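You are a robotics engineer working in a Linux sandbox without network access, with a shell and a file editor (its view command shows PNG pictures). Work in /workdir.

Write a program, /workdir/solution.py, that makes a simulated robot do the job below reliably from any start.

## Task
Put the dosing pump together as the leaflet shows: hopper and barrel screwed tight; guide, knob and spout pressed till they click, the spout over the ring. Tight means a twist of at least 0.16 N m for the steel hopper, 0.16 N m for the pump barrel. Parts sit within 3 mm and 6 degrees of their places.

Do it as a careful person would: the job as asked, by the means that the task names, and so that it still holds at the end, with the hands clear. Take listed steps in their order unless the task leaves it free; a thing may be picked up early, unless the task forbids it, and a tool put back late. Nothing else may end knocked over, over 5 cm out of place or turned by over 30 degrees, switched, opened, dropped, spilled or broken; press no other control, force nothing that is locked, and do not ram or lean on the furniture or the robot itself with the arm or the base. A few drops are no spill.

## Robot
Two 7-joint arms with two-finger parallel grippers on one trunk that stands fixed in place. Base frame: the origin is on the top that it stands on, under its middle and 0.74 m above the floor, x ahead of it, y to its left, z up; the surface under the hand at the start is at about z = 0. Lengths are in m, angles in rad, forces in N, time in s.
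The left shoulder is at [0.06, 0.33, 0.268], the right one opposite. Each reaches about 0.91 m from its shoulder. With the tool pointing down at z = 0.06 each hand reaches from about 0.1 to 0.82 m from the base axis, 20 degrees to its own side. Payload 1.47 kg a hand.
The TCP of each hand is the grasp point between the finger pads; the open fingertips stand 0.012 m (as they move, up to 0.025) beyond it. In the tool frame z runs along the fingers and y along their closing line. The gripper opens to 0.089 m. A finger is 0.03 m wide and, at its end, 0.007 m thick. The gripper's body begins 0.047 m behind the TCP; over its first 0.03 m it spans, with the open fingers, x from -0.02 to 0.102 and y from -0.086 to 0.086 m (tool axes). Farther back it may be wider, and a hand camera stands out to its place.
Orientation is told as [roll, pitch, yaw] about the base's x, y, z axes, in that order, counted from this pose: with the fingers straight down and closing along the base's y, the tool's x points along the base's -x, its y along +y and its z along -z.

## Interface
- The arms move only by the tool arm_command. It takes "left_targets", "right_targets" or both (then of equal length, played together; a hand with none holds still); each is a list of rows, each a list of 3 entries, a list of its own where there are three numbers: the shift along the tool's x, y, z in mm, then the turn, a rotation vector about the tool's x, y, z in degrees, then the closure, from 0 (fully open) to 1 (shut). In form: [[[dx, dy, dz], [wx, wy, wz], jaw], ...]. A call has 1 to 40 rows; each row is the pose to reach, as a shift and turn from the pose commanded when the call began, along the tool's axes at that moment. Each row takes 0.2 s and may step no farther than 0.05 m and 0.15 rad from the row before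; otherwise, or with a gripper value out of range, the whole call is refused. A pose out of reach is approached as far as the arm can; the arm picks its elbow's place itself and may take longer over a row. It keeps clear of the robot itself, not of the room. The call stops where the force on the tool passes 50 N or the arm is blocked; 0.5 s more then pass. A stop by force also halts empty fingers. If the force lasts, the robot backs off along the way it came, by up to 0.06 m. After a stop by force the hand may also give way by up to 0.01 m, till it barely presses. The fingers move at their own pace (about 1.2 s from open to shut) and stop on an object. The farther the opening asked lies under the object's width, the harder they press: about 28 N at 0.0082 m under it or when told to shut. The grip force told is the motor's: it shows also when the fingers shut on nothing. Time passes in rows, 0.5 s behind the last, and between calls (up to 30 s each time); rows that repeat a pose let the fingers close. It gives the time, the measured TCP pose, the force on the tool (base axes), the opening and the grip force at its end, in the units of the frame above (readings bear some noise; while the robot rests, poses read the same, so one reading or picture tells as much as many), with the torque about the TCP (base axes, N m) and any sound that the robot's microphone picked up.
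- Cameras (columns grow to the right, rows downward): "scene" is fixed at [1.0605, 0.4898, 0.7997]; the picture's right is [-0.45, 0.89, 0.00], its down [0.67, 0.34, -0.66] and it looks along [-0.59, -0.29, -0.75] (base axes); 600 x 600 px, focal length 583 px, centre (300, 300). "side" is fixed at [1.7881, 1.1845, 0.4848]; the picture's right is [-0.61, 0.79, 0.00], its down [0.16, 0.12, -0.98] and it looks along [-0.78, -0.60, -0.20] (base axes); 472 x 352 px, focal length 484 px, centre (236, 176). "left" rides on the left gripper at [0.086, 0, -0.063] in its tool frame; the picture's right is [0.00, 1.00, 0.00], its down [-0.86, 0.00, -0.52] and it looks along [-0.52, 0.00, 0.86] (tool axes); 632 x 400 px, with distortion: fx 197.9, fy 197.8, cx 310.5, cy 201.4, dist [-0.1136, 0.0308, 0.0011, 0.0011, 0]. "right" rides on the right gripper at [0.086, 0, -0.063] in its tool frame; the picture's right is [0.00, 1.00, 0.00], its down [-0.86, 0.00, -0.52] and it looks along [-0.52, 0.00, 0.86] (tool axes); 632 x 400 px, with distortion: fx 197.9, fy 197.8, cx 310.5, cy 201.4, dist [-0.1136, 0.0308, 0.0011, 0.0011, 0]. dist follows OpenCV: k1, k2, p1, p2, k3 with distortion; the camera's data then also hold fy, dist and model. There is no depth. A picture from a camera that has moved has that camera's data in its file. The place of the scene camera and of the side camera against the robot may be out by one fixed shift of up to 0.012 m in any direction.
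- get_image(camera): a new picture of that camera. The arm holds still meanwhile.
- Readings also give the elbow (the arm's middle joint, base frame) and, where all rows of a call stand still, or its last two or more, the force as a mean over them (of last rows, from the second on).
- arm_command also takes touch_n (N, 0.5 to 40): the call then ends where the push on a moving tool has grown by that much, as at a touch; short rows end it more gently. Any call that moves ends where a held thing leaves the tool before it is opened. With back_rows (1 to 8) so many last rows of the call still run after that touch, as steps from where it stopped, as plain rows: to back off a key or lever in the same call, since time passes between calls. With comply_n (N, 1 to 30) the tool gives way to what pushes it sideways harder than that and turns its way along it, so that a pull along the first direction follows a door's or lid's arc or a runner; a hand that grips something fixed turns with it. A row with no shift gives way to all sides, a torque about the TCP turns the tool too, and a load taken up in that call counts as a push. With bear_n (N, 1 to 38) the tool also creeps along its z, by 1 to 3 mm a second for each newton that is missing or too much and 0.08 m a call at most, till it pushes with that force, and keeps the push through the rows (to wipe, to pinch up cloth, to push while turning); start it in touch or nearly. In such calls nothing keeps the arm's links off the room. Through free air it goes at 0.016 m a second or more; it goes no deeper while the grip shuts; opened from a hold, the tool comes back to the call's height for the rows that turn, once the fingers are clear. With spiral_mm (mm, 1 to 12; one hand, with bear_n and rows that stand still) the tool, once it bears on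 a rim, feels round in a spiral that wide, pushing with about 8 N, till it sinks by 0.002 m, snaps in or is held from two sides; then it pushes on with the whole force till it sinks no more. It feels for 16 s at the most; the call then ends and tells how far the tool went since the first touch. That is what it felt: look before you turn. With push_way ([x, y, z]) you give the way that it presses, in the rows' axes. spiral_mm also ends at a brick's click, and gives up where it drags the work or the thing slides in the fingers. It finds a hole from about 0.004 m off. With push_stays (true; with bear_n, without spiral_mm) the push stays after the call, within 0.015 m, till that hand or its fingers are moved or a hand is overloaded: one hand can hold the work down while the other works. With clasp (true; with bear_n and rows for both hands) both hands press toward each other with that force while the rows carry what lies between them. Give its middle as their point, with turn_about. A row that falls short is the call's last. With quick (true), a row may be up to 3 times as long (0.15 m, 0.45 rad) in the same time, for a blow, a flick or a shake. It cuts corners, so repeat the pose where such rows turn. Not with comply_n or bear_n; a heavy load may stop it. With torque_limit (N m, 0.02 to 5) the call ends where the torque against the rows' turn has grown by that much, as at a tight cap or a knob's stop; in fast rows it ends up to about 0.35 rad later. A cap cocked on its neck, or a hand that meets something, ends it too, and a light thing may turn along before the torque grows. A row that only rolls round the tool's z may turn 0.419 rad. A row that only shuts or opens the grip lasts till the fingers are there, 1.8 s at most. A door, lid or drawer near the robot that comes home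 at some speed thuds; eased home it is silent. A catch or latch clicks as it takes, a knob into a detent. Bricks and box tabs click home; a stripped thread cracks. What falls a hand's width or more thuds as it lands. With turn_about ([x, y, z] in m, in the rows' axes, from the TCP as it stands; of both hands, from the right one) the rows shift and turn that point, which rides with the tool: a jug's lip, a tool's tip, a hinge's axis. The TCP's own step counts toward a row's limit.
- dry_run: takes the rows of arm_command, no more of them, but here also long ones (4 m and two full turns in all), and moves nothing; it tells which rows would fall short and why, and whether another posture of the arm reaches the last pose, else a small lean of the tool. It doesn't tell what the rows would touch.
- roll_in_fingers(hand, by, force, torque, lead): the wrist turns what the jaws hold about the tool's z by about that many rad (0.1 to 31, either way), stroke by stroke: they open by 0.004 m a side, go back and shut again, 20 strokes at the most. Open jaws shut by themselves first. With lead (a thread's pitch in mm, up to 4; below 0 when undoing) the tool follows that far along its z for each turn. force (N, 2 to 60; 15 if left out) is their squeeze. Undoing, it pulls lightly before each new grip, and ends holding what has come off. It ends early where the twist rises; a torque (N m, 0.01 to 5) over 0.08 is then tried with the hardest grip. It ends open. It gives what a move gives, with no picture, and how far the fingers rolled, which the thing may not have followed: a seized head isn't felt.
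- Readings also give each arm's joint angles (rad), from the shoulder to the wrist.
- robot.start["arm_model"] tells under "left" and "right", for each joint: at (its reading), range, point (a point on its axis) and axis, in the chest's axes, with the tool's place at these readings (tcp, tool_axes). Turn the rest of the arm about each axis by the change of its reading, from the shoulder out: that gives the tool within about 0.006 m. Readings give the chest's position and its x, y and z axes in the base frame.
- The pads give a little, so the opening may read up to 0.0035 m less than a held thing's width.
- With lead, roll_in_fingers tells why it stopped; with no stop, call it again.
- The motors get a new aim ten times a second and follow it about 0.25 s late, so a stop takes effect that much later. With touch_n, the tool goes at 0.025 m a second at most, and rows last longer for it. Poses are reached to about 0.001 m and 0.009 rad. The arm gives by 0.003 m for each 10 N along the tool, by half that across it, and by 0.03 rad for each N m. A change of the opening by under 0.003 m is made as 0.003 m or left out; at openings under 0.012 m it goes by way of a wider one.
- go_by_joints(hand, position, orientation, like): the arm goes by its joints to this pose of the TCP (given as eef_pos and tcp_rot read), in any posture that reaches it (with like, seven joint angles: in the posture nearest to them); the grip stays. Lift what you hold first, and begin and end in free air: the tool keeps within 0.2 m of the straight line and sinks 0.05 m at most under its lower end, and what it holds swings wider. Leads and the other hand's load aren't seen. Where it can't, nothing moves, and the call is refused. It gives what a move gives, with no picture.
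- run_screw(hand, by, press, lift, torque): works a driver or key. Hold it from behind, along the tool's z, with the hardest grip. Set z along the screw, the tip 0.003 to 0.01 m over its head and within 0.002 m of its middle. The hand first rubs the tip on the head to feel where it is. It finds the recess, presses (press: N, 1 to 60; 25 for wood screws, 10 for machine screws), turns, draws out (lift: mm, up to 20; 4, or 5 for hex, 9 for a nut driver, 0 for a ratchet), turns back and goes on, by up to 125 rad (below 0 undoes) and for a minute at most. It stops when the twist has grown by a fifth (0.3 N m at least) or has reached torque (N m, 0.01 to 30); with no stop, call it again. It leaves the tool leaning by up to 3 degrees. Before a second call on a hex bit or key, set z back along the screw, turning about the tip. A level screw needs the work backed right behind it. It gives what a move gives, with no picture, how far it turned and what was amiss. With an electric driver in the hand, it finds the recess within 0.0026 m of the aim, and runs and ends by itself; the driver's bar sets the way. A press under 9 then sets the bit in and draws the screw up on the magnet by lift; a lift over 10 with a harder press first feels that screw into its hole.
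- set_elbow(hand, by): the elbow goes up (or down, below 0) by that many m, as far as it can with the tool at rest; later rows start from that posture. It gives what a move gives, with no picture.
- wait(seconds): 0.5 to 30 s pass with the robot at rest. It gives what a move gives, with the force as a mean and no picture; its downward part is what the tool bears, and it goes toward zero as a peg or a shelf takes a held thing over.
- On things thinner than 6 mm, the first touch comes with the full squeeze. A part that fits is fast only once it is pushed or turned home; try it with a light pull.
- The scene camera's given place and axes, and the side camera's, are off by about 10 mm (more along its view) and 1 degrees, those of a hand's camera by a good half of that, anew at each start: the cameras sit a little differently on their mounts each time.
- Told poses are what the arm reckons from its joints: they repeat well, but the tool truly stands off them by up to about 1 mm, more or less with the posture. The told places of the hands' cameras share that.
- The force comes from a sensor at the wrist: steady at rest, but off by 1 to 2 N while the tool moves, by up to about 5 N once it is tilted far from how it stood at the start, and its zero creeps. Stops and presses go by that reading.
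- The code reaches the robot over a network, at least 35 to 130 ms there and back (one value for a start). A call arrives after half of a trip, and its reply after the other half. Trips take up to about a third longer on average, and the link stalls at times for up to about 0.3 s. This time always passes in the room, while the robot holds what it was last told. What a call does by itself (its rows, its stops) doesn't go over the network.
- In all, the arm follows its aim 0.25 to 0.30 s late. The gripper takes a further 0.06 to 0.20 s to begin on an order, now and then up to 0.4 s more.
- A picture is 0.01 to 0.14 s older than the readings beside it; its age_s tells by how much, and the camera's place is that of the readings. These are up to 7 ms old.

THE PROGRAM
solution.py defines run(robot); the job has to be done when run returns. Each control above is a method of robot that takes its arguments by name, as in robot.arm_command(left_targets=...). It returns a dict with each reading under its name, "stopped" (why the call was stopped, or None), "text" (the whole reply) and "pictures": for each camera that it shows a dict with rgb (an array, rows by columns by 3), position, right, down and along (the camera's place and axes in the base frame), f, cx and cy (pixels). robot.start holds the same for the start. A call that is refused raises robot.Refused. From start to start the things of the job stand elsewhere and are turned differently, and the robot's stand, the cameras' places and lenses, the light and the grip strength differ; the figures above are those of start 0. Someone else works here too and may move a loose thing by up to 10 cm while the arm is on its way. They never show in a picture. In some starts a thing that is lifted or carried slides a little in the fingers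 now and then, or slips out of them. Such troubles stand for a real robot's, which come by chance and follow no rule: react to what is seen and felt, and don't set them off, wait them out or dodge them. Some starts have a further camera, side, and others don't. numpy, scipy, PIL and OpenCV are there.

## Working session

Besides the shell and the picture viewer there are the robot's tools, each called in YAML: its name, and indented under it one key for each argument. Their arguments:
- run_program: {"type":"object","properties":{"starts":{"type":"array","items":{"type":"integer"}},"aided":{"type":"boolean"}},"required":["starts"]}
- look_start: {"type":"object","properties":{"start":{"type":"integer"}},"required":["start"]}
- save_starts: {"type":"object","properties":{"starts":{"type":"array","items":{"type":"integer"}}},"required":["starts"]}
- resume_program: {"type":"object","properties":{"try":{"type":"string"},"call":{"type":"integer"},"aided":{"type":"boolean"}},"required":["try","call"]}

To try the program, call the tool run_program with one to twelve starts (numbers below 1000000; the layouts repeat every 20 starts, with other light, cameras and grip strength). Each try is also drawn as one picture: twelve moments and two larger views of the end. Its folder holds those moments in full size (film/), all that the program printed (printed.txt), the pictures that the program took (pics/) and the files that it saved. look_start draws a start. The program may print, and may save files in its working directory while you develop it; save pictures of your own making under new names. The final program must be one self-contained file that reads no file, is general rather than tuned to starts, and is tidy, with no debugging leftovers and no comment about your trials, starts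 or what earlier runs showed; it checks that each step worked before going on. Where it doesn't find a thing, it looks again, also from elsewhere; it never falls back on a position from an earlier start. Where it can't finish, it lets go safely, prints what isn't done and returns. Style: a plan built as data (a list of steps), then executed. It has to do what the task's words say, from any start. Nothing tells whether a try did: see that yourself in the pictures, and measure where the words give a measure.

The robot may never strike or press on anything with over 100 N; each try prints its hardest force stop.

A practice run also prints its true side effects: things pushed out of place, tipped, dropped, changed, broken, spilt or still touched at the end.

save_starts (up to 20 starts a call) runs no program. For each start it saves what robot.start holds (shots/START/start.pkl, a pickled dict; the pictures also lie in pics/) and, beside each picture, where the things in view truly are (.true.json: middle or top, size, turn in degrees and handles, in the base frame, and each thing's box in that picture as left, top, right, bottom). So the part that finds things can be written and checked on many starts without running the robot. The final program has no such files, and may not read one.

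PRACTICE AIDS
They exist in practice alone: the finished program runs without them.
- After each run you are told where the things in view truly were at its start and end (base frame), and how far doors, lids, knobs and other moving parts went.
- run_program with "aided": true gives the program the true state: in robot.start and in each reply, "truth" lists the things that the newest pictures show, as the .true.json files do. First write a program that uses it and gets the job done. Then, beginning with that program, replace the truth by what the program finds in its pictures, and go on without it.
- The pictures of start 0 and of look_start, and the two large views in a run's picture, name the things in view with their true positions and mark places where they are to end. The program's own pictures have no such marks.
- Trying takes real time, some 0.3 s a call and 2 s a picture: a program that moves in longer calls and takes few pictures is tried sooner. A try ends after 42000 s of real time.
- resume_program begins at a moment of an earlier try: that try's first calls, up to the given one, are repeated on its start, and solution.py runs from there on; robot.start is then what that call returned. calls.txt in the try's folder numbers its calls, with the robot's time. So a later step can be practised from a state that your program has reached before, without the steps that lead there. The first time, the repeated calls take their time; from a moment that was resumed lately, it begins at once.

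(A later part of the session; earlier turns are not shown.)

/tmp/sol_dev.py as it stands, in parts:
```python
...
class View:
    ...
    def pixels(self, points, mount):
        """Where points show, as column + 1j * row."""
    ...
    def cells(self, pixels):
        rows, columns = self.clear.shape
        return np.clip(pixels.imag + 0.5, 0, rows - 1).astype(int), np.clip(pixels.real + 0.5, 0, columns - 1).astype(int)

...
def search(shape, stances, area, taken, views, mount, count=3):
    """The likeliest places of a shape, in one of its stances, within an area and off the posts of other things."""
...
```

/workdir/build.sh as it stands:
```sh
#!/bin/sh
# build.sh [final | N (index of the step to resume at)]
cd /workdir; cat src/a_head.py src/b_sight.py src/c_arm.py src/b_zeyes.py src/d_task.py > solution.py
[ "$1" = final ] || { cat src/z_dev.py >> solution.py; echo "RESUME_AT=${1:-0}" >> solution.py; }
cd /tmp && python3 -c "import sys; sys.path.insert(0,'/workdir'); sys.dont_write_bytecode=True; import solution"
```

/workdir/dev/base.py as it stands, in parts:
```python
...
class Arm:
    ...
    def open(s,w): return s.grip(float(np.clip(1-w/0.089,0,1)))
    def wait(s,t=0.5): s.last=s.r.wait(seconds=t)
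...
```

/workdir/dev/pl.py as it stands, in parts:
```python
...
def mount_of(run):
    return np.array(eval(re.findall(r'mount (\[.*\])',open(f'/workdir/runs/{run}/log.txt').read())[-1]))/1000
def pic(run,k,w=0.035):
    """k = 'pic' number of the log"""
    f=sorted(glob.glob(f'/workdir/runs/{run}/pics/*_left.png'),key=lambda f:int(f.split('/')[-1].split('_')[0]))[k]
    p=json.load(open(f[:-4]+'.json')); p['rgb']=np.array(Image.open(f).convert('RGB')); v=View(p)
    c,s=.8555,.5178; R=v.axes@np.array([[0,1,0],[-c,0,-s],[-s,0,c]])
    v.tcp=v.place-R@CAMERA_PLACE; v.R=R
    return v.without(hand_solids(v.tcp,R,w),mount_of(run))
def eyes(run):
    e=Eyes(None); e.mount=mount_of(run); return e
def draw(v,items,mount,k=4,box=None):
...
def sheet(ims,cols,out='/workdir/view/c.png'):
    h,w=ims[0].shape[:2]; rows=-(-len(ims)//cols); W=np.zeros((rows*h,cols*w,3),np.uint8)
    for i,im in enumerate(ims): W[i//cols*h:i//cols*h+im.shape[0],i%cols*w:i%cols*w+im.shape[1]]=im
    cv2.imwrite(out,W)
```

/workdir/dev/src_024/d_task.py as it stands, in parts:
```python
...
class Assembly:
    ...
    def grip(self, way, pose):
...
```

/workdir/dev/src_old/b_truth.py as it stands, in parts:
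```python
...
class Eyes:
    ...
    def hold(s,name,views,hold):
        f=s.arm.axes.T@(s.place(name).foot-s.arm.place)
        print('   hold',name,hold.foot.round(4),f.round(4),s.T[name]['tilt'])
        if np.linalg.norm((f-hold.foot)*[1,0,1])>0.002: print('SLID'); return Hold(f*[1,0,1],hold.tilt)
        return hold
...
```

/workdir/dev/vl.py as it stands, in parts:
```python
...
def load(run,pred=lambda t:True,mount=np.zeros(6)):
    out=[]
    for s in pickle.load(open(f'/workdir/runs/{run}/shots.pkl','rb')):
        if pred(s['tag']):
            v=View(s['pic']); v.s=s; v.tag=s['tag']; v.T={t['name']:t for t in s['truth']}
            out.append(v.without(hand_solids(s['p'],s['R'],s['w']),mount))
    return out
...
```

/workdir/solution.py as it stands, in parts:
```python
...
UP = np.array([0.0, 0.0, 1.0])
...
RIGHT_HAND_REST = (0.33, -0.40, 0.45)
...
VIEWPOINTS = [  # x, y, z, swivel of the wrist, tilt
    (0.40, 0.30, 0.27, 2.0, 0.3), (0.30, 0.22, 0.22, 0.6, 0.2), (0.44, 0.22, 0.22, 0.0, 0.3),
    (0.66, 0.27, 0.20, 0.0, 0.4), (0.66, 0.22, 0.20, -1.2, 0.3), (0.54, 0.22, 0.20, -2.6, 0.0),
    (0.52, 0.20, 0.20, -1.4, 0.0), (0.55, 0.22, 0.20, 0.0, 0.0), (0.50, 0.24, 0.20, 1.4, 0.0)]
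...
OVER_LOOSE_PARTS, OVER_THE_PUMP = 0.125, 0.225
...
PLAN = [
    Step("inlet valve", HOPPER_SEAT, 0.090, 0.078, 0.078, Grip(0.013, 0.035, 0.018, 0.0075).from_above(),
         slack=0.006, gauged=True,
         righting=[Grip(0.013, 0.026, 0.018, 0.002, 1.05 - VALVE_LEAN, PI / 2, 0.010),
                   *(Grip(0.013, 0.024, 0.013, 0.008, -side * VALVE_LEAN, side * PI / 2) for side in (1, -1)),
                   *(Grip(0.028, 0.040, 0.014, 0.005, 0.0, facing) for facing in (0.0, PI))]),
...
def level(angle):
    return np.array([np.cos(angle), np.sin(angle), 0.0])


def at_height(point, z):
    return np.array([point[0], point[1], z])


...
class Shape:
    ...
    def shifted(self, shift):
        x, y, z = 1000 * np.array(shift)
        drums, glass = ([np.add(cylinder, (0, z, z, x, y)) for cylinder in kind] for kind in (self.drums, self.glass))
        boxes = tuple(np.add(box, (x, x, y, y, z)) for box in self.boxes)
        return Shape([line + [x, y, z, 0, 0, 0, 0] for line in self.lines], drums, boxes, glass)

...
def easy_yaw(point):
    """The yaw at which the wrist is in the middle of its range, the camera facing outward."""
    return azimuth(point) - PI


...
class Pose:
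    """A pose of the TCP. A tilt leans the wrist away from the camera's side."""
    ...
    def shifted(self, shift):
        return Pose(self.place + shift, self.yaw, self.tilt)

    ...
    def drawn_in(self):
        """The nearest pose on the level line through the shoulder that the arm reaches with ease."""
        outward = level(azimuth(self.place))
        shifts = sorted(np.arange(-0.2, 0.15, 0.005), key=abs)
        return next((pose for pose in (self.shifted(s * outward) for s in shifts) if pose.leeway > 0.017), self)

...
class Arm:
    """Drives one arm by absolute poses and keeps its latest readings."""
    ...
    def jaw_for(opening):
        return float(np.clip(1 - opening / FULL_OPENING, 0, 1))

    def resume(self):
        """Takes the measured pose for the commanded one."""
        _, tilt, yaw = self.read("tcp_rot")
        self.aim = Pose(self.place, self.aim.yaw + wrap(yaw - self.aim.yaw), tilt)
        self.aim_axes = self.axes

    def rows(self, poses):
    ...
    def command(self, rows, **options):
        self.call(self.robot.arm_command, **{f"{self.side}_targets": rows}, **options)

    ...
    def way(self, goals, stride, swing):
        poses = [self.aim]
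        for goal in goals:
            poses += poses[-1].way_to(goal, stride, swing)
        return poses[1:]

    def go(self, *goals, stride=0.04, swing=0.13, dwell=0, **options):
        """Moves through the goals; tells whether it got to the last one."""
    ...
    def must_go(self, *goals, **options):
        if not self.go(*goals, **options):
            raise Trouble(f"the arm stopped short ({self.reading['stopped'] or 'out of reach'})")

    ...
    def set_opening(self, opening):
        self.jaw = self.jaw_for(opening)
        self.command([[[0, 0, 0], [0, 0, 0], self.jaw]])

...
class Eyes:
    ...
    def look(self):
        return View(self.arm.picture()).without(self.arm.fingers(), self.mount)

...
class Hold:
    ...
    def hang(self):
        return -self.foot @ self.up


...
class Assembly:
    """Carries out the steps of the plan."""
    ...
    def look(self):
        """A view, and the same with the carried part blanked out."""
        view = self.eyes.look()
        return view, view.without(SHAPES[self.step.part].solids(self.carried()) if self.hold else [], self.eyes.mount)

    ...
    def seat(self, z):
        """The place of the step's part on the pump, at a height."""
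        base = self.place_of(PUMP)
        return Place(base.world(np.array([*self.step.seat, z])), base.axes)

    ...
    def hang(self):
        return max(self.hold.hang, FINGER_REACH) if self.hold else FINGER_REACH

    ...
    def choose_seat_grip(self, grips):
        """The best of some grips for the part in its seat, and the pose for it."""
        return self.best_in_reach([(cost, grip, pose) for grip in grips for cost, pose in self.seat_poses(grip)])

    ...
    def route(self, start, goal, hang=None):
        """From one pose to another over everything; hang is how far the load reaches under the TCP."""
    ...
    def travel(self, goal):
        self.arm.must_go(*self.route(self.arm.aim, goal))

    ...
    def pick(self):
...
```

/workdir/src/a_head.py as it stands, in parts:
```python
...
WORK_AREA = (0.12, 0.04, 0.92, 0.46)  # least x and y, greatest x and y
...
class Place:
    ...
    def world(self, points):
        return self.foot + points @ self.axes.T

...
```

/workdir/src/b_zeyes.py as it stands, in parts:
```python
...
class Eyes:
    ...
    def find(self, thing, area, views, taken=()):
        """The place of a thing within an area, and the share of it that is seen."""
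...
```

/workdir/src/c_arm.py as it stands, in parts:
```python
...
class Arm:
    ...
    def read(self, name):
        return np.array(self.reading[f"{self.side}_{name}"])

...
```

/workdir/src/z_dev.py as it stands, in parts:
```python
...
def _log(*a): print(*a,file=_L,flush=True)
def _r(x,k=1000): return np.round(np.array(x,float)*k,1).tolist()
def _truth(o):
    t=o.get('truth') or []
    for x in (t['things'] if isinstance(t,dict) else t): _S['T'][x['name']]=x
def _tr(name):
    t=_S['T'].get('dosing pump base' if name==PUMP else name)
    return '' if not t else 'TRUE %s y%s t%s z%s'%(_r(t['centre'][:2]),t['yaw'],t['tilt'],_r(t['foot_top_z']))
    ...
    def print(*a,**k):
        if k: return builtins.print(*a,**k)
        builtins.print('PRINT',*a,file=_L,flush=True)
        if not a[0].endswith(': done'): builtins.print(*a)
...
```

```bash
cd /workdir; cp -r src dev/src_036; cat > dev/drop.py <<'E'

def run(robot):
    import json
    _truth(robot.start)
    for name in('arm_command','get_image','wait'):
        def w(f=getattr(robot,name),name=name,**k):
            _S['n']+=1; o=f(**k); _truth(o)
            if name=='get_image': _S['pic']+=1
            return o
        setattr(robot,name,w)
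    right = Arm(robot, "right", robot.start)
    right.go(Pose(at_height(right.place, RIGHT_HAND_REST[2]), 0.0, 0.0), Pose(np.array(RIGHT_HAND_REST), 0.0, 0.0))
    job = Assembly(Arm(robot, "left", right.reading)); arm=job.arm
    rng=np.random.default_rng(int(1e4*robot.start['left_eef_pos'][0]+1e4*robot.start['right_eef_pos'][2]))
    for step in PLAN:
        job.step,job.hold=step,None
        try:
            job.pick()
            yaw=job.choose_seat_grip([job.hold.grip])[1].yaw
            goal=Pose(job.seat(OVER_THE_PUMP+job.hang()).foot+0.06*level(yaw),yaw,job.hold.grip.tilt*step.is_round).drawn_in()
            poses=arm.way(job.route(arm.aim,goal),0.04,0.13)[:22]
            k=rng.integers(1,max(2,len(poses)-3)); rows=arm.rows(poses)
            for r in rows[k:]: r[2]=arm.jaw_for(step.width+0.016)
            arm.command(rows); arm.jaw=rows[-1][2]; arm.resume()
            _log('DROP',step.part,'at',_r(poses[k].place))
        except Trouble as e:
            _log('PRINT',step.part,e); arm.set_opening(min(.089,step.width+.02)); arm.resume(); arm.go(arm.aim.shifted(.05*UP))
        job.hold=None; job.places.pop(step.part,None)
    arm.set_opening(0.035); robot.wait(seconds=5); _log('SURVEY from pic',_S['pic']+1)
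    for n,(x, y, z, swivel, tilt) in enumerate(VIEWPOINTS):
        place = np.array([x, y, z]); pose = Pose(place, easy_yaw(place) + swivel, tilt).drawn_in()
        arm.must_go(pose) if n else job.travel(pose)
        job.eyes.look()
    for s in PLAN: _log('END',s.part,_tr(s.part))
    json.dump(_S['T'],open('truth.json','w'))
E
./build.sh 0; cat dev/drop.py >> solution.py
```

```text
(no output)
```

run_program:
  starts: [0,2,6,8,13,17]
  aided: true

```text
start 0: the program ran to its end; ended at 244 s after 145 calls; force stops 0; side effects: none; picture: runs/039_start0/film.png
truly, at the start (base frame, m): dosing pump base middle [0.517, 0.175, 0.045], turned 13.0 degrees; inlet valve middle [0.754, 0.334, 0.018], turned 174.0 degrees; pump piston middle [0.325, 0.17, 0.056], turned 180.0 degrees; hopper lid middle [0.832, 0.311, 0.018], turned 174.0 degrees; steel hopper middle [0.816, 0.207, 0.053], turned 174.0 degrees; pump barrel middle [0.245, 0.17, 0.042], turned 180.0 degrees; rod guide middle [0.327, 0.235, 0.012], turned 180.0 degrees; piston knob middle [0.327, 0.302, 0.016], turned 180.0 degrees; filling spout middle [0.25, 0.298, 0.052], turned 180.0 degrees; washed pump tray middle [0.285, 0.23, 0.02], turned 180.0 degrees
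truly, at the end (base frame, m): dosing pump base middle [0.517, 0.175, 0.045], turned 13.0 degrees; inlet valve middle [0.786, 0.123, 0.008], turned -61.0 degrees; pump piston middle [0.361, 0.2, 0.016], turned 127.0 degrees; hopper lid middle [0.439, 0.252, 0.014], turned -108.0 degrees; steel hopper middle [0.571, 0.265, 0.03], turned 137.0 degrees; pump barrel middle [0.278, 0.017, 0.02], turned 167.0 degrees; rod guide middle [0.39, 0.151, 0.008], turned 83.0 degrees; piston knob middle [0.358, 0.334, 0.023], turned 109.0 degrees; filling spout middle [0.311, 0.132, 0.013], turned 142.0 degrees; washed pump tray middle [0.285, 0.23, 0.02], turned -180.0 degrees; dosing pump leaflet middle [0.645, -0.049, 0.133], turned 170.0 degrees; washed hopper tray middle [0.792, 0.265, 0.006], turned 174.0 degrees; type holder middle [0.685, 0.111, -0.183], turned 180.0 degrees

start 2: the program ran to its end; ended at 238 s after 139 calls; force stops 0; side effects: none; picture: runs/039_start2/film.png
truly, at the start (base frame, m): dosing pump base middle [0.506, 0.285, 0.045], turned 144.0 degrees; inlet valve middle [0.712, 0.292, 0.018], turned -178.0 degrees; pump piston middle [0.325, 0.17, 0.056], turned 180.0 degrees; hopper lid middle [0.793, 0.28, 0.018], turned -178.0 degrees; steel hopper middle [0.792, 0.175, 0.053], turned -178.0 degrees; pump barrel middle [0.245, 0.17, 0.042], turned 180.0 degrees; rod guide middle [0.327, 0.235, 0.012], turned 180.0 degrees; piston knob middle [0.327, 0.302, 0.016], turned 180.0 degrees; filling spout middle [0.25, 0.298, 0.052], turned 180.0 degrees; dosing pump leaflet middle [0.414, -0.06, 0.133], turned 174.0 degrees; washed pump tray middle [0.285, 0.23, 0.02], turned 180.0 degrees
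truly, at the end (base frame, m): dosing pump base middle [0.506, 0.285, 0.045], turned 144.0 degrees; inlet valve middle [0.71, 0.295, 0.018], turned -162.0 degrees; pump piston middle [0.392, 0.22, 0.012], turned 124.0 degrees; hopper lid middle [0.772, 0.283, 0.018], turned -169.0 degrees; steel hopper middle [0.735, 0.186, 0.053], turned -174.0 degrees; pump barrel middle [0.245, 0.17, 0.042], turned -177.0 degrees; rod guide middle [0.425, 0.189, 0.008], turned 147.0 degrees; piston knob middle [0.364, 0.37, 0.015], turned 171.0 degrees; filling spout middle [0.34, 0.235, 0.011], turned 92.0 degrees; washed pump tray middle [0.285, 0.23, 0.02], turned -180.0 degrees; dosing pump leaflet middle [0.414, -0.06, 0.133], turned 174.0 degrees; washed hopper tray middle [0.76, 0.229, 0.006], turned -178.0 degrees

start 6: the program ran to its end; ended at 235 s after 146 calls; force stops 0; side effects: none; picture: runs/039_start6/film.png
truly, at the start (base frame, m): dosing pump base middle [0.561, 0.224, 0.045], turned -102.0 degrees; inlet valve middle [0.694, 0.313, 0.018], turned -179.0 degrees; pump piston middle [0.334, 0.162, 0.056], turned -172.0 degrees; hopper lid middle [0.774, 0.3, 0.018], turned -179.0 degrees; steel hopper middle [0.771, 0.195, 0.053], turned -179.0 degrees; pump barrel middle [0.254, 0.151, 0.042], turned -172.0 degrees; rod guide middle [0.326, 0.227, 0.012], turned -172.0 degrees; piston knob middle [0.317, 0.293, 0.016], turned -172.0 degrees; filling spout middle [0.241, 0.278, 0.052], turned -172.0 degrees; dosing pump leaflet middle [0.464, -0.112, 0.133], turned -176.0 degrees; washed pump tray middle [0.286, 0.216, 0.02], turned -172.0 degrees
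truly, at the end (base frame, m): dosing pump base middle [0.561, 0.224, 0.045], turned -102.0 degrees; inlet valve middle [0.777, 0.341, 0.012], turned -107.0 degrees; pump piston middle [0.568, 0.339, 0.014], turned -157.0 degrees; hopper lid middle [0.733, 0.297, 0.018], turned -175.0 degrees; steel hopper middle [0.705, 0.227, 0.033], turned -155.0 degrees; pump barrel middle [0.491, 0.263, 0.038], turned 151.0 degrees; rod guide middle [0.393, 0.24, 0.008], turned 170.0 degrees; piston knob middle [0.416, 0.414, 0.012], turned 145.0 degrees; filling spout middle [0.313, 0.277, 0.011], turned -64.0 degrees; washed pump tray middle [0.285, 0.216, 0.02], turned -172.0 degrees; washed hopper tray middle [0.74, 0.249, 0.006], turned -179.0 degrees; dosing pump leaflet middle [0.464, -0.112, 0.133], turned -176.0 degrees; type holder middle [0.685, 0.111, -0.183], turned -180.0 degrees

start 8: the program ran to its end; ended at 258 s after 163 calls; force stops 0; side effects: none; picture: runs/039_start8/film.png
truly, at the start (base frame, m): dosing pump base middle [0.449, 0.204, 0.045], turned 4.0 degrees; inlet valve middle [0.622, 0.295, 0.018], turned -165.0 degrees; pump piston middle [0.275, 0.17, 0.056], turned 180.0 degrees; hopper lid middle [0.704, 0.301, 0.018], turned -165.0 degrees; steel hopper middle [0.725, 0.198, 0.053], turned -165.0 degrees; pump barrel middle [0.195, 0.17, 0.042], turned 180.0 degrees; rod guide middle [0.277, 0.235, 0.012], turned 180.0 degrees; piston knob middle [0.277, 0.302, 0.016], turned 180.0 degrees; filling spout middle [0.2, 0.298, 0.052], turned -180.0 degrees; dosing pump leaflet middle [0.564, -0.095, 0.133], turned 175.0 degrees; washed pump tray middle [0.235, 0.23, 0.02], turned 180.0 degrees; washed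 hopper tray middle [0.682, 0.244, 0.006], turned -165.0 degrees
truly, at the end (base frame, m): dosing pump base middle [0.449, 0.204, 0.045], turned 4.0 degrees; inlet valve middle [0.625, 0.296, 0.018], turned -174.0 degrees; pump piston middle [0.274, 0.17, 0.056], turned 168.0 degrees; hopper lid middle [0.28, 0.272, 0.029], turned -108.0 degrees; steel hopper middle [0.417, 0.232, 0.127], turned -172.0 degrees; pump barrel middle [0.235, 0.02, 0.02], turned 179.0 degrees; rod guide middle [0.274, 0.224, 0.012], turned -177.0 degrees; piston knob middle [0.272, 0.306, 0.016], turned 177.0 degrees; filling spout middle [0.221, 0.223, 0.017], turned -36.0 degrees; washed hopper tray middle [0.682, 0.244, 0.006], turned -165.0 degrees; washed pump tray middle [0.235, 0.23, 0.02], turned -180.0 degrees; dosing pump leaflet middle [0.564, -0.095, 0.133], turned 175.0 degrees

start 13: the program ran to its end; ended at 240 s after 143 calls; force stops 0; side effects: filler valve on the floor; picture: runs/039_start13/film.png
truly, at the start (base frame, m): dosing pump base middle [0.526, 0.22, 0.045], turned -22.0 degrees; inlet valve middle [0.756, 0.319, 0.018], turned 179.0 degrees; pump piston middle [0.342, 0.169, 0.056], turned -177.0 degrees; hopper lid middle [0.835, 0.302, 0.018], turned 179.0 degrees; steel hopper middle [0.828, 0.197, 0.053], turned 179.0 degrees; pump barrel middle [0.262, 0.165, 0.042], turned -177.0 degrees; rod guide middle [0.34, 0.234, 0.012], turned -177.0 degrees; piston knob middle [0.337, 0.301, 0.016], turned -177.0 degrees; filling spout middle [0.26, 0.293, 0.052], turned -177.0 degrees; dosing pump leaflet middle [0.643, -0.037, 0.133], turned 168.0 degrees; washed pump tray middle [0.299, 0.227, 0.02], turned -177.0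 degrees
truly, at the end (base frame, m):

start 17: the program ran to its end; ended at 238 s after 141 calls; force stops 0; side effects: none; picture: runs/039_start17/film.png
truly, at the start (base frame, m): dosing pump base middle [0.528, 0.245, 0.045], turned 87.0 degrees; inlet valve middle [0.695, 0.304, 0.018], turned -155.0 degrees; pump piston middle [0.325, 0.17, 0.056], turned 180.0 degrees; hopper lid middle [0.774, 0.324, 0.018], turned -155.0 degrees; steel hopper middle [0.814, 0.227, 0.053], turned -155.0 degrees; pump barrel middle [0.245, 0.17, 0.042], turned 180.0 degrees; rod guide middle [0.327, 0.235, 0.012], turned 180.0 degrees; piston knob middle [0.327, 0.302, 0.016], turned 180.0 degrees; filling spout middle [0.25, 0.298, 0.052], turned -180.0 degrees; dosing pump leaflet middle [0.526, -0.082, 0.133], turned 177.0 degrees; washed pump tray middle [0.285, 0.23, 0.02], turned 180.0 degrees
truly, at the end (base frame, m): dosing pump base middle [0.528, 0.245, 0.045], turned 87.0 degrees; inlet valve middle [0.624, 0.18, 0.008], turned 169.0 degrees; pump piston middle [0.322, 0.162, 0.057], turned 153.0 degrees; hopper lid middle [0.728, 0.272, 0.018], turned 120.0 degrees; steel hopper middle [0.763, 0.181, 0.033], turned -156.0 degrees; pump barrel middle [0.322, 0.158, 0.046], turned -140.0 degrees; rod guide middle [0.35, 0.231, 0.015], turned -165.0 degrees; piston knob middle [0.297, 0.306, 0.016], turned -179.0 degrees; filling spout middle [0.493, 0.24, 0.015], turned -142.0 degrees; washed pump tray middle [0.285, 0.23, 0.02], turned 180.0 degrees; washed hopper tray middle [0.763, 0.264, 0.006], turned -155.0 degrees; dosing pump leaflet middle [0.526, -0.082, 0.133], turned 177.0 degrees
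```

```bash
cd /workdir; python3 - <<'E'
import re,glob,collections
D=collections.defaultdict(list)
for d in sorted(glob.glob('runs/039_*')):
    L=open(d+'/log.txt').read(); drop=dict(re.findall(r'DROP (\w+ \w+) at (\[.*\])',L))
    for n,t in re.findall(r'END (\w+ \w+) TRUE (.*)',L): D[n].append('%-4s rel %-24s -> %s'%(d[14:],drop.get(n),t))
    print(d,re.findall(r'PRINT.*|SURVEY.*',L))
for n,v in D.items(): print(n); print('  '+'\n  '.join(v))
E
python3 - <<'E'
import cv2,glob,numpy as np
ims=[]
for d in sorted(glob.glob('/workdir/runs/039_*')):
    f=sorted(glob.glob(d+'/film/*'))
    print(d,[x.split('/')[-1] for x in f][-4:]); 
E
```

```text
runs/039_start0 ['PRINT pump piston the fingers did not get hold of it', 'SURVEY from pic 26']
runs/039_start13 ['SURVEY from pic 26']
runs/039_start17 ['PRINT pump piston the pump piston is not where it was', 'SURVEY from pic 28']
runs/039_start2 ['SURVEY from pic 26']
runs/039_start6 ['SURVEY from pic 26']
runs/039_start8 ['PRINT piston knob the fingers did not get hold of it', 'SURVEY from pic 26']
inlet valve
  0    rel [727.9, 334.7, 227.3]    -> [786.0, 123.0] y-61.0 t97 z[-3.0, 20.0]
  13   rel [728.5, 318.6, 227.3]    -> [768.0, 774.0] y164.0 t0 z[-740.0, -712.0]
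  17   rel [624.2, 274.5, 260.5]    -> [624.0, 180.0] y169.0 t97 z[-6.0, 23.0]
  2    rel [712.3, 292.1, 161.0]    -> [710.0, 295.0] y-162.0 t0 z[4.0, 32.0]
  6    rel [629.5, 301.8, 260.0]    -> [777.0, 341.0] y-107.0 t97 z[-2.0, 26.0]
  8    rel [622.1, 295.5, 227.1]    -> [625.0, 296.0] y-174.0 t0 z[4.0, 32.0]
steel hopper
  0    rel [435.1, 204.8, 317.0]    -> [571.0, 265.0] y137.0 t87 z[-9.0, 68.0]
  13   rel [740.7, 211.8, 291.7]    -> [743.0, 212.0] y-176.0 t0 z[4.0, 102.0]
  17   rel [739.8, 236.7, 291.3]    -> [763.0, 181.0] y-156.0 t78 z[-13.0, 79.0]
  2    rel [751.5, 183.7, 264.6]    -> [735.0, 186.0] y-174.0 t0 z[4.0, 102.0]
  6    rel [638.7, 238.0, 314.6]    -> [705.0, 227.0] y-155.0 t79 z[-12.0, 78.0]
  8    rel [406.1, 232.3, 312.1]    -> [417.0, 232.0] y-172.0 t0 z[78.0, 176.0]
hopper lid
  0    rel [467.6, 227.0, 265.9]    -> [439.0, 252.0] y-108.0 t180 z[0.0, 28.0]
  13   rel [777.6, 304.0, 215.2]    -> [836.0, 302.0] y179.0 t0 z[35.0, 63.0]
  17   rel [739.0, 323.9, 231.9]    -> [728.0, 272.0] y120.0 t180 z[4.0, 32.0]
  2    rel [776.5, 281.6, 189.8]    -> [772.0, 283.0] y-169.0 t0 z[4.0, 32.0]
  6    rel [738.3, 299.8, 232.3]    -> [733.0, 297.0] y-175.0 t0 z[4.0, 32.0]
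  8    rel [440.9, 257.9, 262.4]    -> [280.0, 272.0] y-108.0 t35 z[-5.0, 64.0]
pump barrel
  0    rel [313.6, 160.9, 307.4]    -> [278.0, 17.0] y167.0 t96 z[-14.0, 54.0]
  13   rel [266.2, 160.5, 274.6]    -> [262.0, 165.0] y-177.0 t0 z[4.0, 79.0]
  17   rel [317.9, 162.5, 308.6]    -> [322.0, 158.0] y-140.0 t15 z[2.0, 90.0]
  2    rel [245.1, 169.7, 176.9]    -> [245.0, 170.0] y-177.0 t0 z[4.0, 79.0]
  6    rel [517.6, 242.5, 307.4]    -> [491.0, 263.0] y151.0 t0 z[0.0, 75.0]
  8    rel [231.2, 121.2, 310.5]    -> [235.0, 20.0] y179.0 t96 z[-8.0, 48.0]
pump piston
  0    rel None                     -> [361.0, 200.0] y127.0 t91 z[-2.0, 35.0]
  13   rel [341.5, 168.5, 230.2]    -> [342.0, 169.0] y-177.0 t0 z[4.0, 108.0]
  17   rel None                     -> [322.0, 162.0] y153.0 t11 z[3.0, 111.0]
  2    rel [342.8, 175.6, 330.2]    -> [392.0, 220.0] y124.0 t98 z[-10.0, 35.0]
  6    rel [565.9, 259.1, 330.4]    -> [568.0, 339.0] y-157.0 t100 z[-9.0, 36.0]
  8    rel [275.5, 170.2, 263.1]    -> [274.0, 170.0] y168.0 t0 z[4.0, 108.0]
rod guide
  0    rel [400.3, 207.1, 250.7]    -> [390.0, 151.0] y83.0 t180 z[0.0, 15.0]
  13   rel [376.4, 239.8, 250.7]    -> [340.0, 234.0] y-177.0 t0 z[4.0, 19.0]
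  17   rel [345.6, 230.5, 251.3]    -> [350.0, 231.0] y-165.0 t12 z[3.0, 27.0]
  2    rel [392.5, 238.2, 250.5]    -> [425.0, 189.0] y147.0 t180 z[0.0, 15.0]
  6    rel [392.5, 237.2, 251.3]    -> [393.0, 240.0] y170.0 t0 z[0.0, 15.0]
  8    rel [275.3, 225.3, 151.7]    -> [274.0, 224.0] y-177.0 t0 z[4.0, 19.0]
piston knob
  0    rel [328.6, 302.4, 253.6]    -> [358.0, 334.0] y109.0 t180 z[11.0, 35.0]
  13   rel [361.8, 293.3, 253.5]    -> [337.0, 301.0] y-177.0 t0 z[4.0, 28.0]
  17   rel [297.4, 305.6, 125.3]    -> [297.0, 306.0] y-179.0 t0 z[4.0, 28.0]
  2    rel [370.2, 289.1, 253.8]    -> [364.0, 370.0] y171.0 t70 z[-8.0, 37.0]
  6    rel [320.5, 291.7, 186.4]    -> [416.0, 414.0] y145.0 t180 z[0.0, 24.0]
  8    rel None                     -> [272.0, 306.0] y177.0 t0 z[4.0, 28.0]
filling spout
  0    rel [371.0, 248.6, 270.2]    -> [311.0, 132.0] y142.0 t85 z[-2.0, 28.0]
  13   rel [474.3, 189.8, 270.1]    -> [260.0, 293.0] y-177.0 t1 z[24.0, 80.0]
  17   rel [410.5, 293.3, 270.0]    -> [493.0, 240.0] y-142.0 t92 z[1.0, 29.0]
  2    rel [332.0, 246.6, 270.8]    -> [340.0, 235.0] y92.0 t90 z[-3.0, 24.0]
  6    rel [260.8, 238.8, 195.2]    -> [313.0, 277.0] y-64.0 t90 z[-3.0, 24.0]
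  8    rel [283.3, 224.7, 251.8]    -> [221.0, 223.0] y-36.0 t90 z[3.0, 31.0]
/workdir/runs/039_start0 ['08_157s.png', '09_189s.png', '10_214s.png', '11_244s.png']
/workdir/runs/039_start13 ['08_160s.png', '09_189s.png', '10_213s.png', '11_240s.png']
/workdir/runs/039_start17 ['08_162s.png', '09_182s.png', '10_216s.png', '11_238s.png']
/workdir/runs/039_start2 ['08_160s.png', '09_181s.png', '10_219s.png', '11_238s.png']
/workdir/runs/039_start6 ['08_158s.png', '09_177s.png', '10_213s.png', '11_235s.png']
/workdir/runs/039_start8 ['08_164s.png', '09_196s.png', '10_220s.png', '11_258s.png']
```

```bash
cd /workdir; cat > dev/t4.py <<'E'
exec(open('/workdir/dev/pl.py').read())
def survey_of(run):
    k=int(re.search(r'SURVEY from pic (\d+)',open(f'/workdir/runs/{run}/log.txt').read()).group(1))
    return [pic(run,i) for i in range(k,k+9)], json.load(open(f'/workdir/runs/{run}/truth.json'))
if __name__=='__main__':
    ims=[]; cache={}
    for run,name in [('0','steel hopper'),('6','steel hopper'),('0','pump barrel'),('2','pump piston'),('0','hopper lid'),('0','rod guide'),('6','piston knob'),('2','filling spout')]:
        run='039_start'+run
        if run not in cache: cache[run]=survey_of(run)
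        V,T=cache[run]; c=np.array(T[name]['centre']); m=mount_of(run)
        def q(v):
            p=v.pixels(c,m); return np.linalg.norm(v.place-c)*(1+abs(p-310-200j)/400)+(v.clear[v.cells(p)]==0)
        for v in sorted(V,key=q)[:2]:
            p=v.pixels(c,m); r=int(0.075*198/np.linalg.norm(v.place-c))
            ims.append(cv2.resize(cv2.getRectSubPix(v.rgb,(2*r,2*r),(float(p.real),float(p.imag))),(300,300),interpolation=cv2.INTER_CUBIC)[...,::-1])
    sheet(ims,4); print(T['steel hopper'])
E
python3 dev/t4.py
```

```text
{'name': 'steel hopper', 'centre': [0.735, 0.186, 0.053], 'size': [0.059, 0.059, 0.098], 'yaw': -174.0, 'tilt': 0, 'foot_top_z': [0.004, 0.102]}
```

View /workdir/view/c.png

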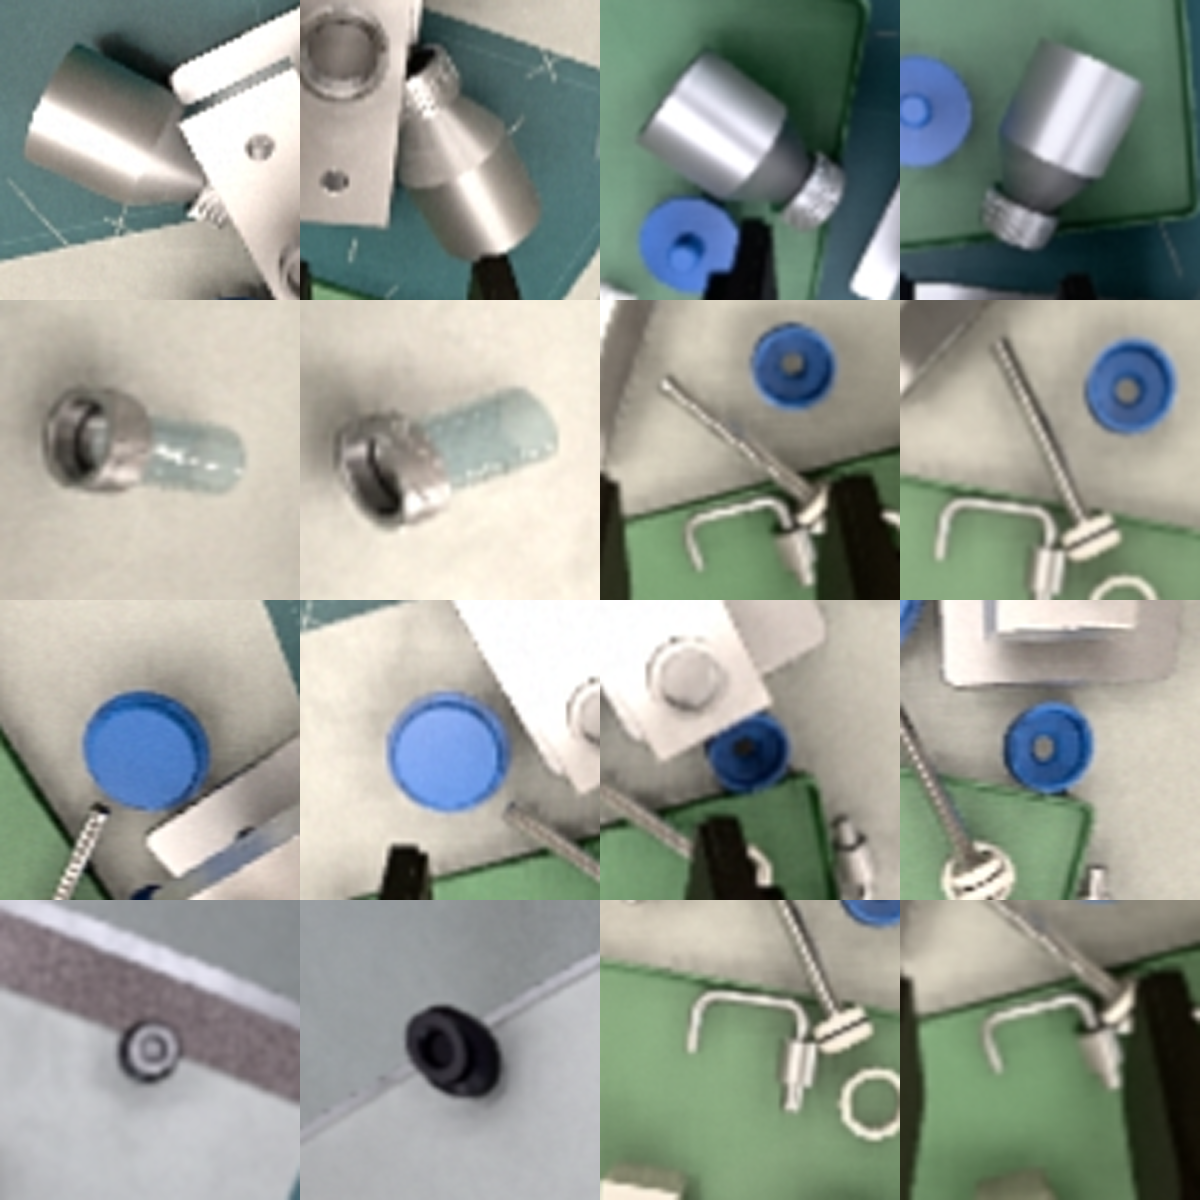

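```bash
cd /workdir
cat > dev/t5.py <<'E'
"""offline: finding fallen parts"""
exec(open('/workdir/dev/t4.py').read().split("if __name__")[0])
from multiprocessing import Pool
CASES=[('0','steel hopper'),('6','steel hopper'),('17','steel hopper'),('2','steel hopper'),('0','pump barrel'),('8','pump barrel'),('6','pump barrel'),('0','pump piston'),('2','pump piston'),('6','pump piston'),('8','pump piston'),
 ('0','hopper lid'),('17','hopper lid'),('6','hopper lid'),('0','rod guide'),('2','rod guide'),('6','rod guide'),('8','rod guide'),('17','rod guide'),('0','piston knob'),('2','piston knob'),('6','piston knob'),('17','piston knob'),('0','inlet valve'),('6','inlet valve'),('17','inlet valve'),('8','inlet valve'),
 ('0','filling spout'),('2','filling spout'),('6','filling spout'),('8','filling spout'),('17','filling spout')]
def one(case):
    cv2.setNumThreads(1)
    run,name='039_start'+case[0],case[1]; V,T=survey_of(run); e=eyes(run); t=time.time(); step=[s for s in PLAN if s.part==name][0]
    th=fallen(step); c=np.array(T[name]['centre'])
    area=WORK_AREA if WIDE else (*c[:2]-.07,*c[:2]+.07)
    p,s=e.find(th,area,V); mid=p.world(th.shape.top/2*UP)
    v=min(V,key=lambda v:np.linalg.norm(v.place-c)*(1+abs(v.pixels(c,e.mount)-310-200j)/400)+(v.clear[v.cells(v.pixels(c,e.mount))]==0))
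    k=int(np.clip(1.3*np.linalg.norm(v.place-c)/max(th.shape.top,.05),3,8))
    return '%-3s %-13s err %s lean %.0f true %s share %.2f %.0fs'%(case[0],name,(1000*(mid-c)).round(1),np.degrees(p.lean),T[name]['tilt'],s,time.time()-t),draw(v,[(th.shape,p)],e.mount,k,360)
WIDE='wide' in sys.argv
if __name__=='__main__':
    keys=[a for a in sys.argv[1:] if a!='wide']
    R=Pool(4).map(one,[c for c in CASES if not keys or any(k in c[1] for k in keys)],1)
    print('\n'.join(r[0] for r in R)); sheet([r[1] for r in R],4)
E
nproc; free -g | head -2
```

```text
2
               total        used        free      shared  buff/cache   available
Mem:               3           0           3           0           0           3
```

```bash
cd /workdir && ls && cat build.sh && wc -l src/*.py
```

```text
build.sh
dev
pics
runs
shots
solution.py
src
start0
view
#!/bin/sh
# build.sh [final | N (index of the step to resume at)]
cd /workdir; cat src/a_head.py src/b_sight.py src/c_arm.py src/b_zeyes.py src/d_task.py > solution.py
[ "$1" = final ] || { cat src/z_dev.py >> solution.py; echo "RESUME_AT=${1:-0}" >> solution.py; }
cd /tmp && python3 -c "import sys; sys.path.insert(0,'/workdir'); sys.dont_write_bytecode=True; import solution"
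  176 src/a_head.py
  326 src/b_sight.py
   78 src/b_zeyes.py
  215 src/c_arm.py
  524 src/d_task.py
   71 src/z_dev.py
 1390 total
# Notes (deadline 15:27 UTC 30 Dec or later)
Leaflet: valve into end boss (as it stands), hopper screwed over it, lid, barrel on middle boss, piston, guide, knob, spout (over ring). Same in all layouts.
Start 9 can't be simulated. shots/N has starts 0..19. Only the left arm is needed; park right arm first (up z .45, then [.33,-.40,.45]).
Layout: pump tray ~(.235-.30,.22) yaw~180, base (.45-.56,.17-.285) any yaw, hopper tray (.68-.80,.23-.27), leaflet y<0.07 height .265
Arm posture drifts in null space with arm_command (joint 1 end) -> use go_by_joints(like=)
Left q7 = yaw - azimuth + pi (limit 3.054) -> keep yaw-azimuth in (-6.19,-0.09), middle -pi = camera on the outer side. Vertical-tool reach 0.72 from shoulder (.06,.33): lid & hopper need a tilted grasp.
Vertical tool needs r>=~0.22 from shoulder (q4 limit) -> spout (r .14-.19) needs tilt. Gripper = xArm G1: finger pivot y = w/2+.026 (+.012 radius), .049..037 behind TCP; tips .012(open)..025(shut) beyond TCP.
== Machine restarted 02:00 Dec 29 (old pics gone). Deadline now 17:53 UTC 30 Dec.
Run 025 (experiment): deeper off-axis tube grip jammed the spout in its holder, lifted and spilled the tray (start 18). Run 026: collar grip lifts cleanly; each slide (1 per ~25 s in slide starts) = tilt +3deg, yaw +-4deg. -> carry by collar, let go, press by tube (self-aligns).
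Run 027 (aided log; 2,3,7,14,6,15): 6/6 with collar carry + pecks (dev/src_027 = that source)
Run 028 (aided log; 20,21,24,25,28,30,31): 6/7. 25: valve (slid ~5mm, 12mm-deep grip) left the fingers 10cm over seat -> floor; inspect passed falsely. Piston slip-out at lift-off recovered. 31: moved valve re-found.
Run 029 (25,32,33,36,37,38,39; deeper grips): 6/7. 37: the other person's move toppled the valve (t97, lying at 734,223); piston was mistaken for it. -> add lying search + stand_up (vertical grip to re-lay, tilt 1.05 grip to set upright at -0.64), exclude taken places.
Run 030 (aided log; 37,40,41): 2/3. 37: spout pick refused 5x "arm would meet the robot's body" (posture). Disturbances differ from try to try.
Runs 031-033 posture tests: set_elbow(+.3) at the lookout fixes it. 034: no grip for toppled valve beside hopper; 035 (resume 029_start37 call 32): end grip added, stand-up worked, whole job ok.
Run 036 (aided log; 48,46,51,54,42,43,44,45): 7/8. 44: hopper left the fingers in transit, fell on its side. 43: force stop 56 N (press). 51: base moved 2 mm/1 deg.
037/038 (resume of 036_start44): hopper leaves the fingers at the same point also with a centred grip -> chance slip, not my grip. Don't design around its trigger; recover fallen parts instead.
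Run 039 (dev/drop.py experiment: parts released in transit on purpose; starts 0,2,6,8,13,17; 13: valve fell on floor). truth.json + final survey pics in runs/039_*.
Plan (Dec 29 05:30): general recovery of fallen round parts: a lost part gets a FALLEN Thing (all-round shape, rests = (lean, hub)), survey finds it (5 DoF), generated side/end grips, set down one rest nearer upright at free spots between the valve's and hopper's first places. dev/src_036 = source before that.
```

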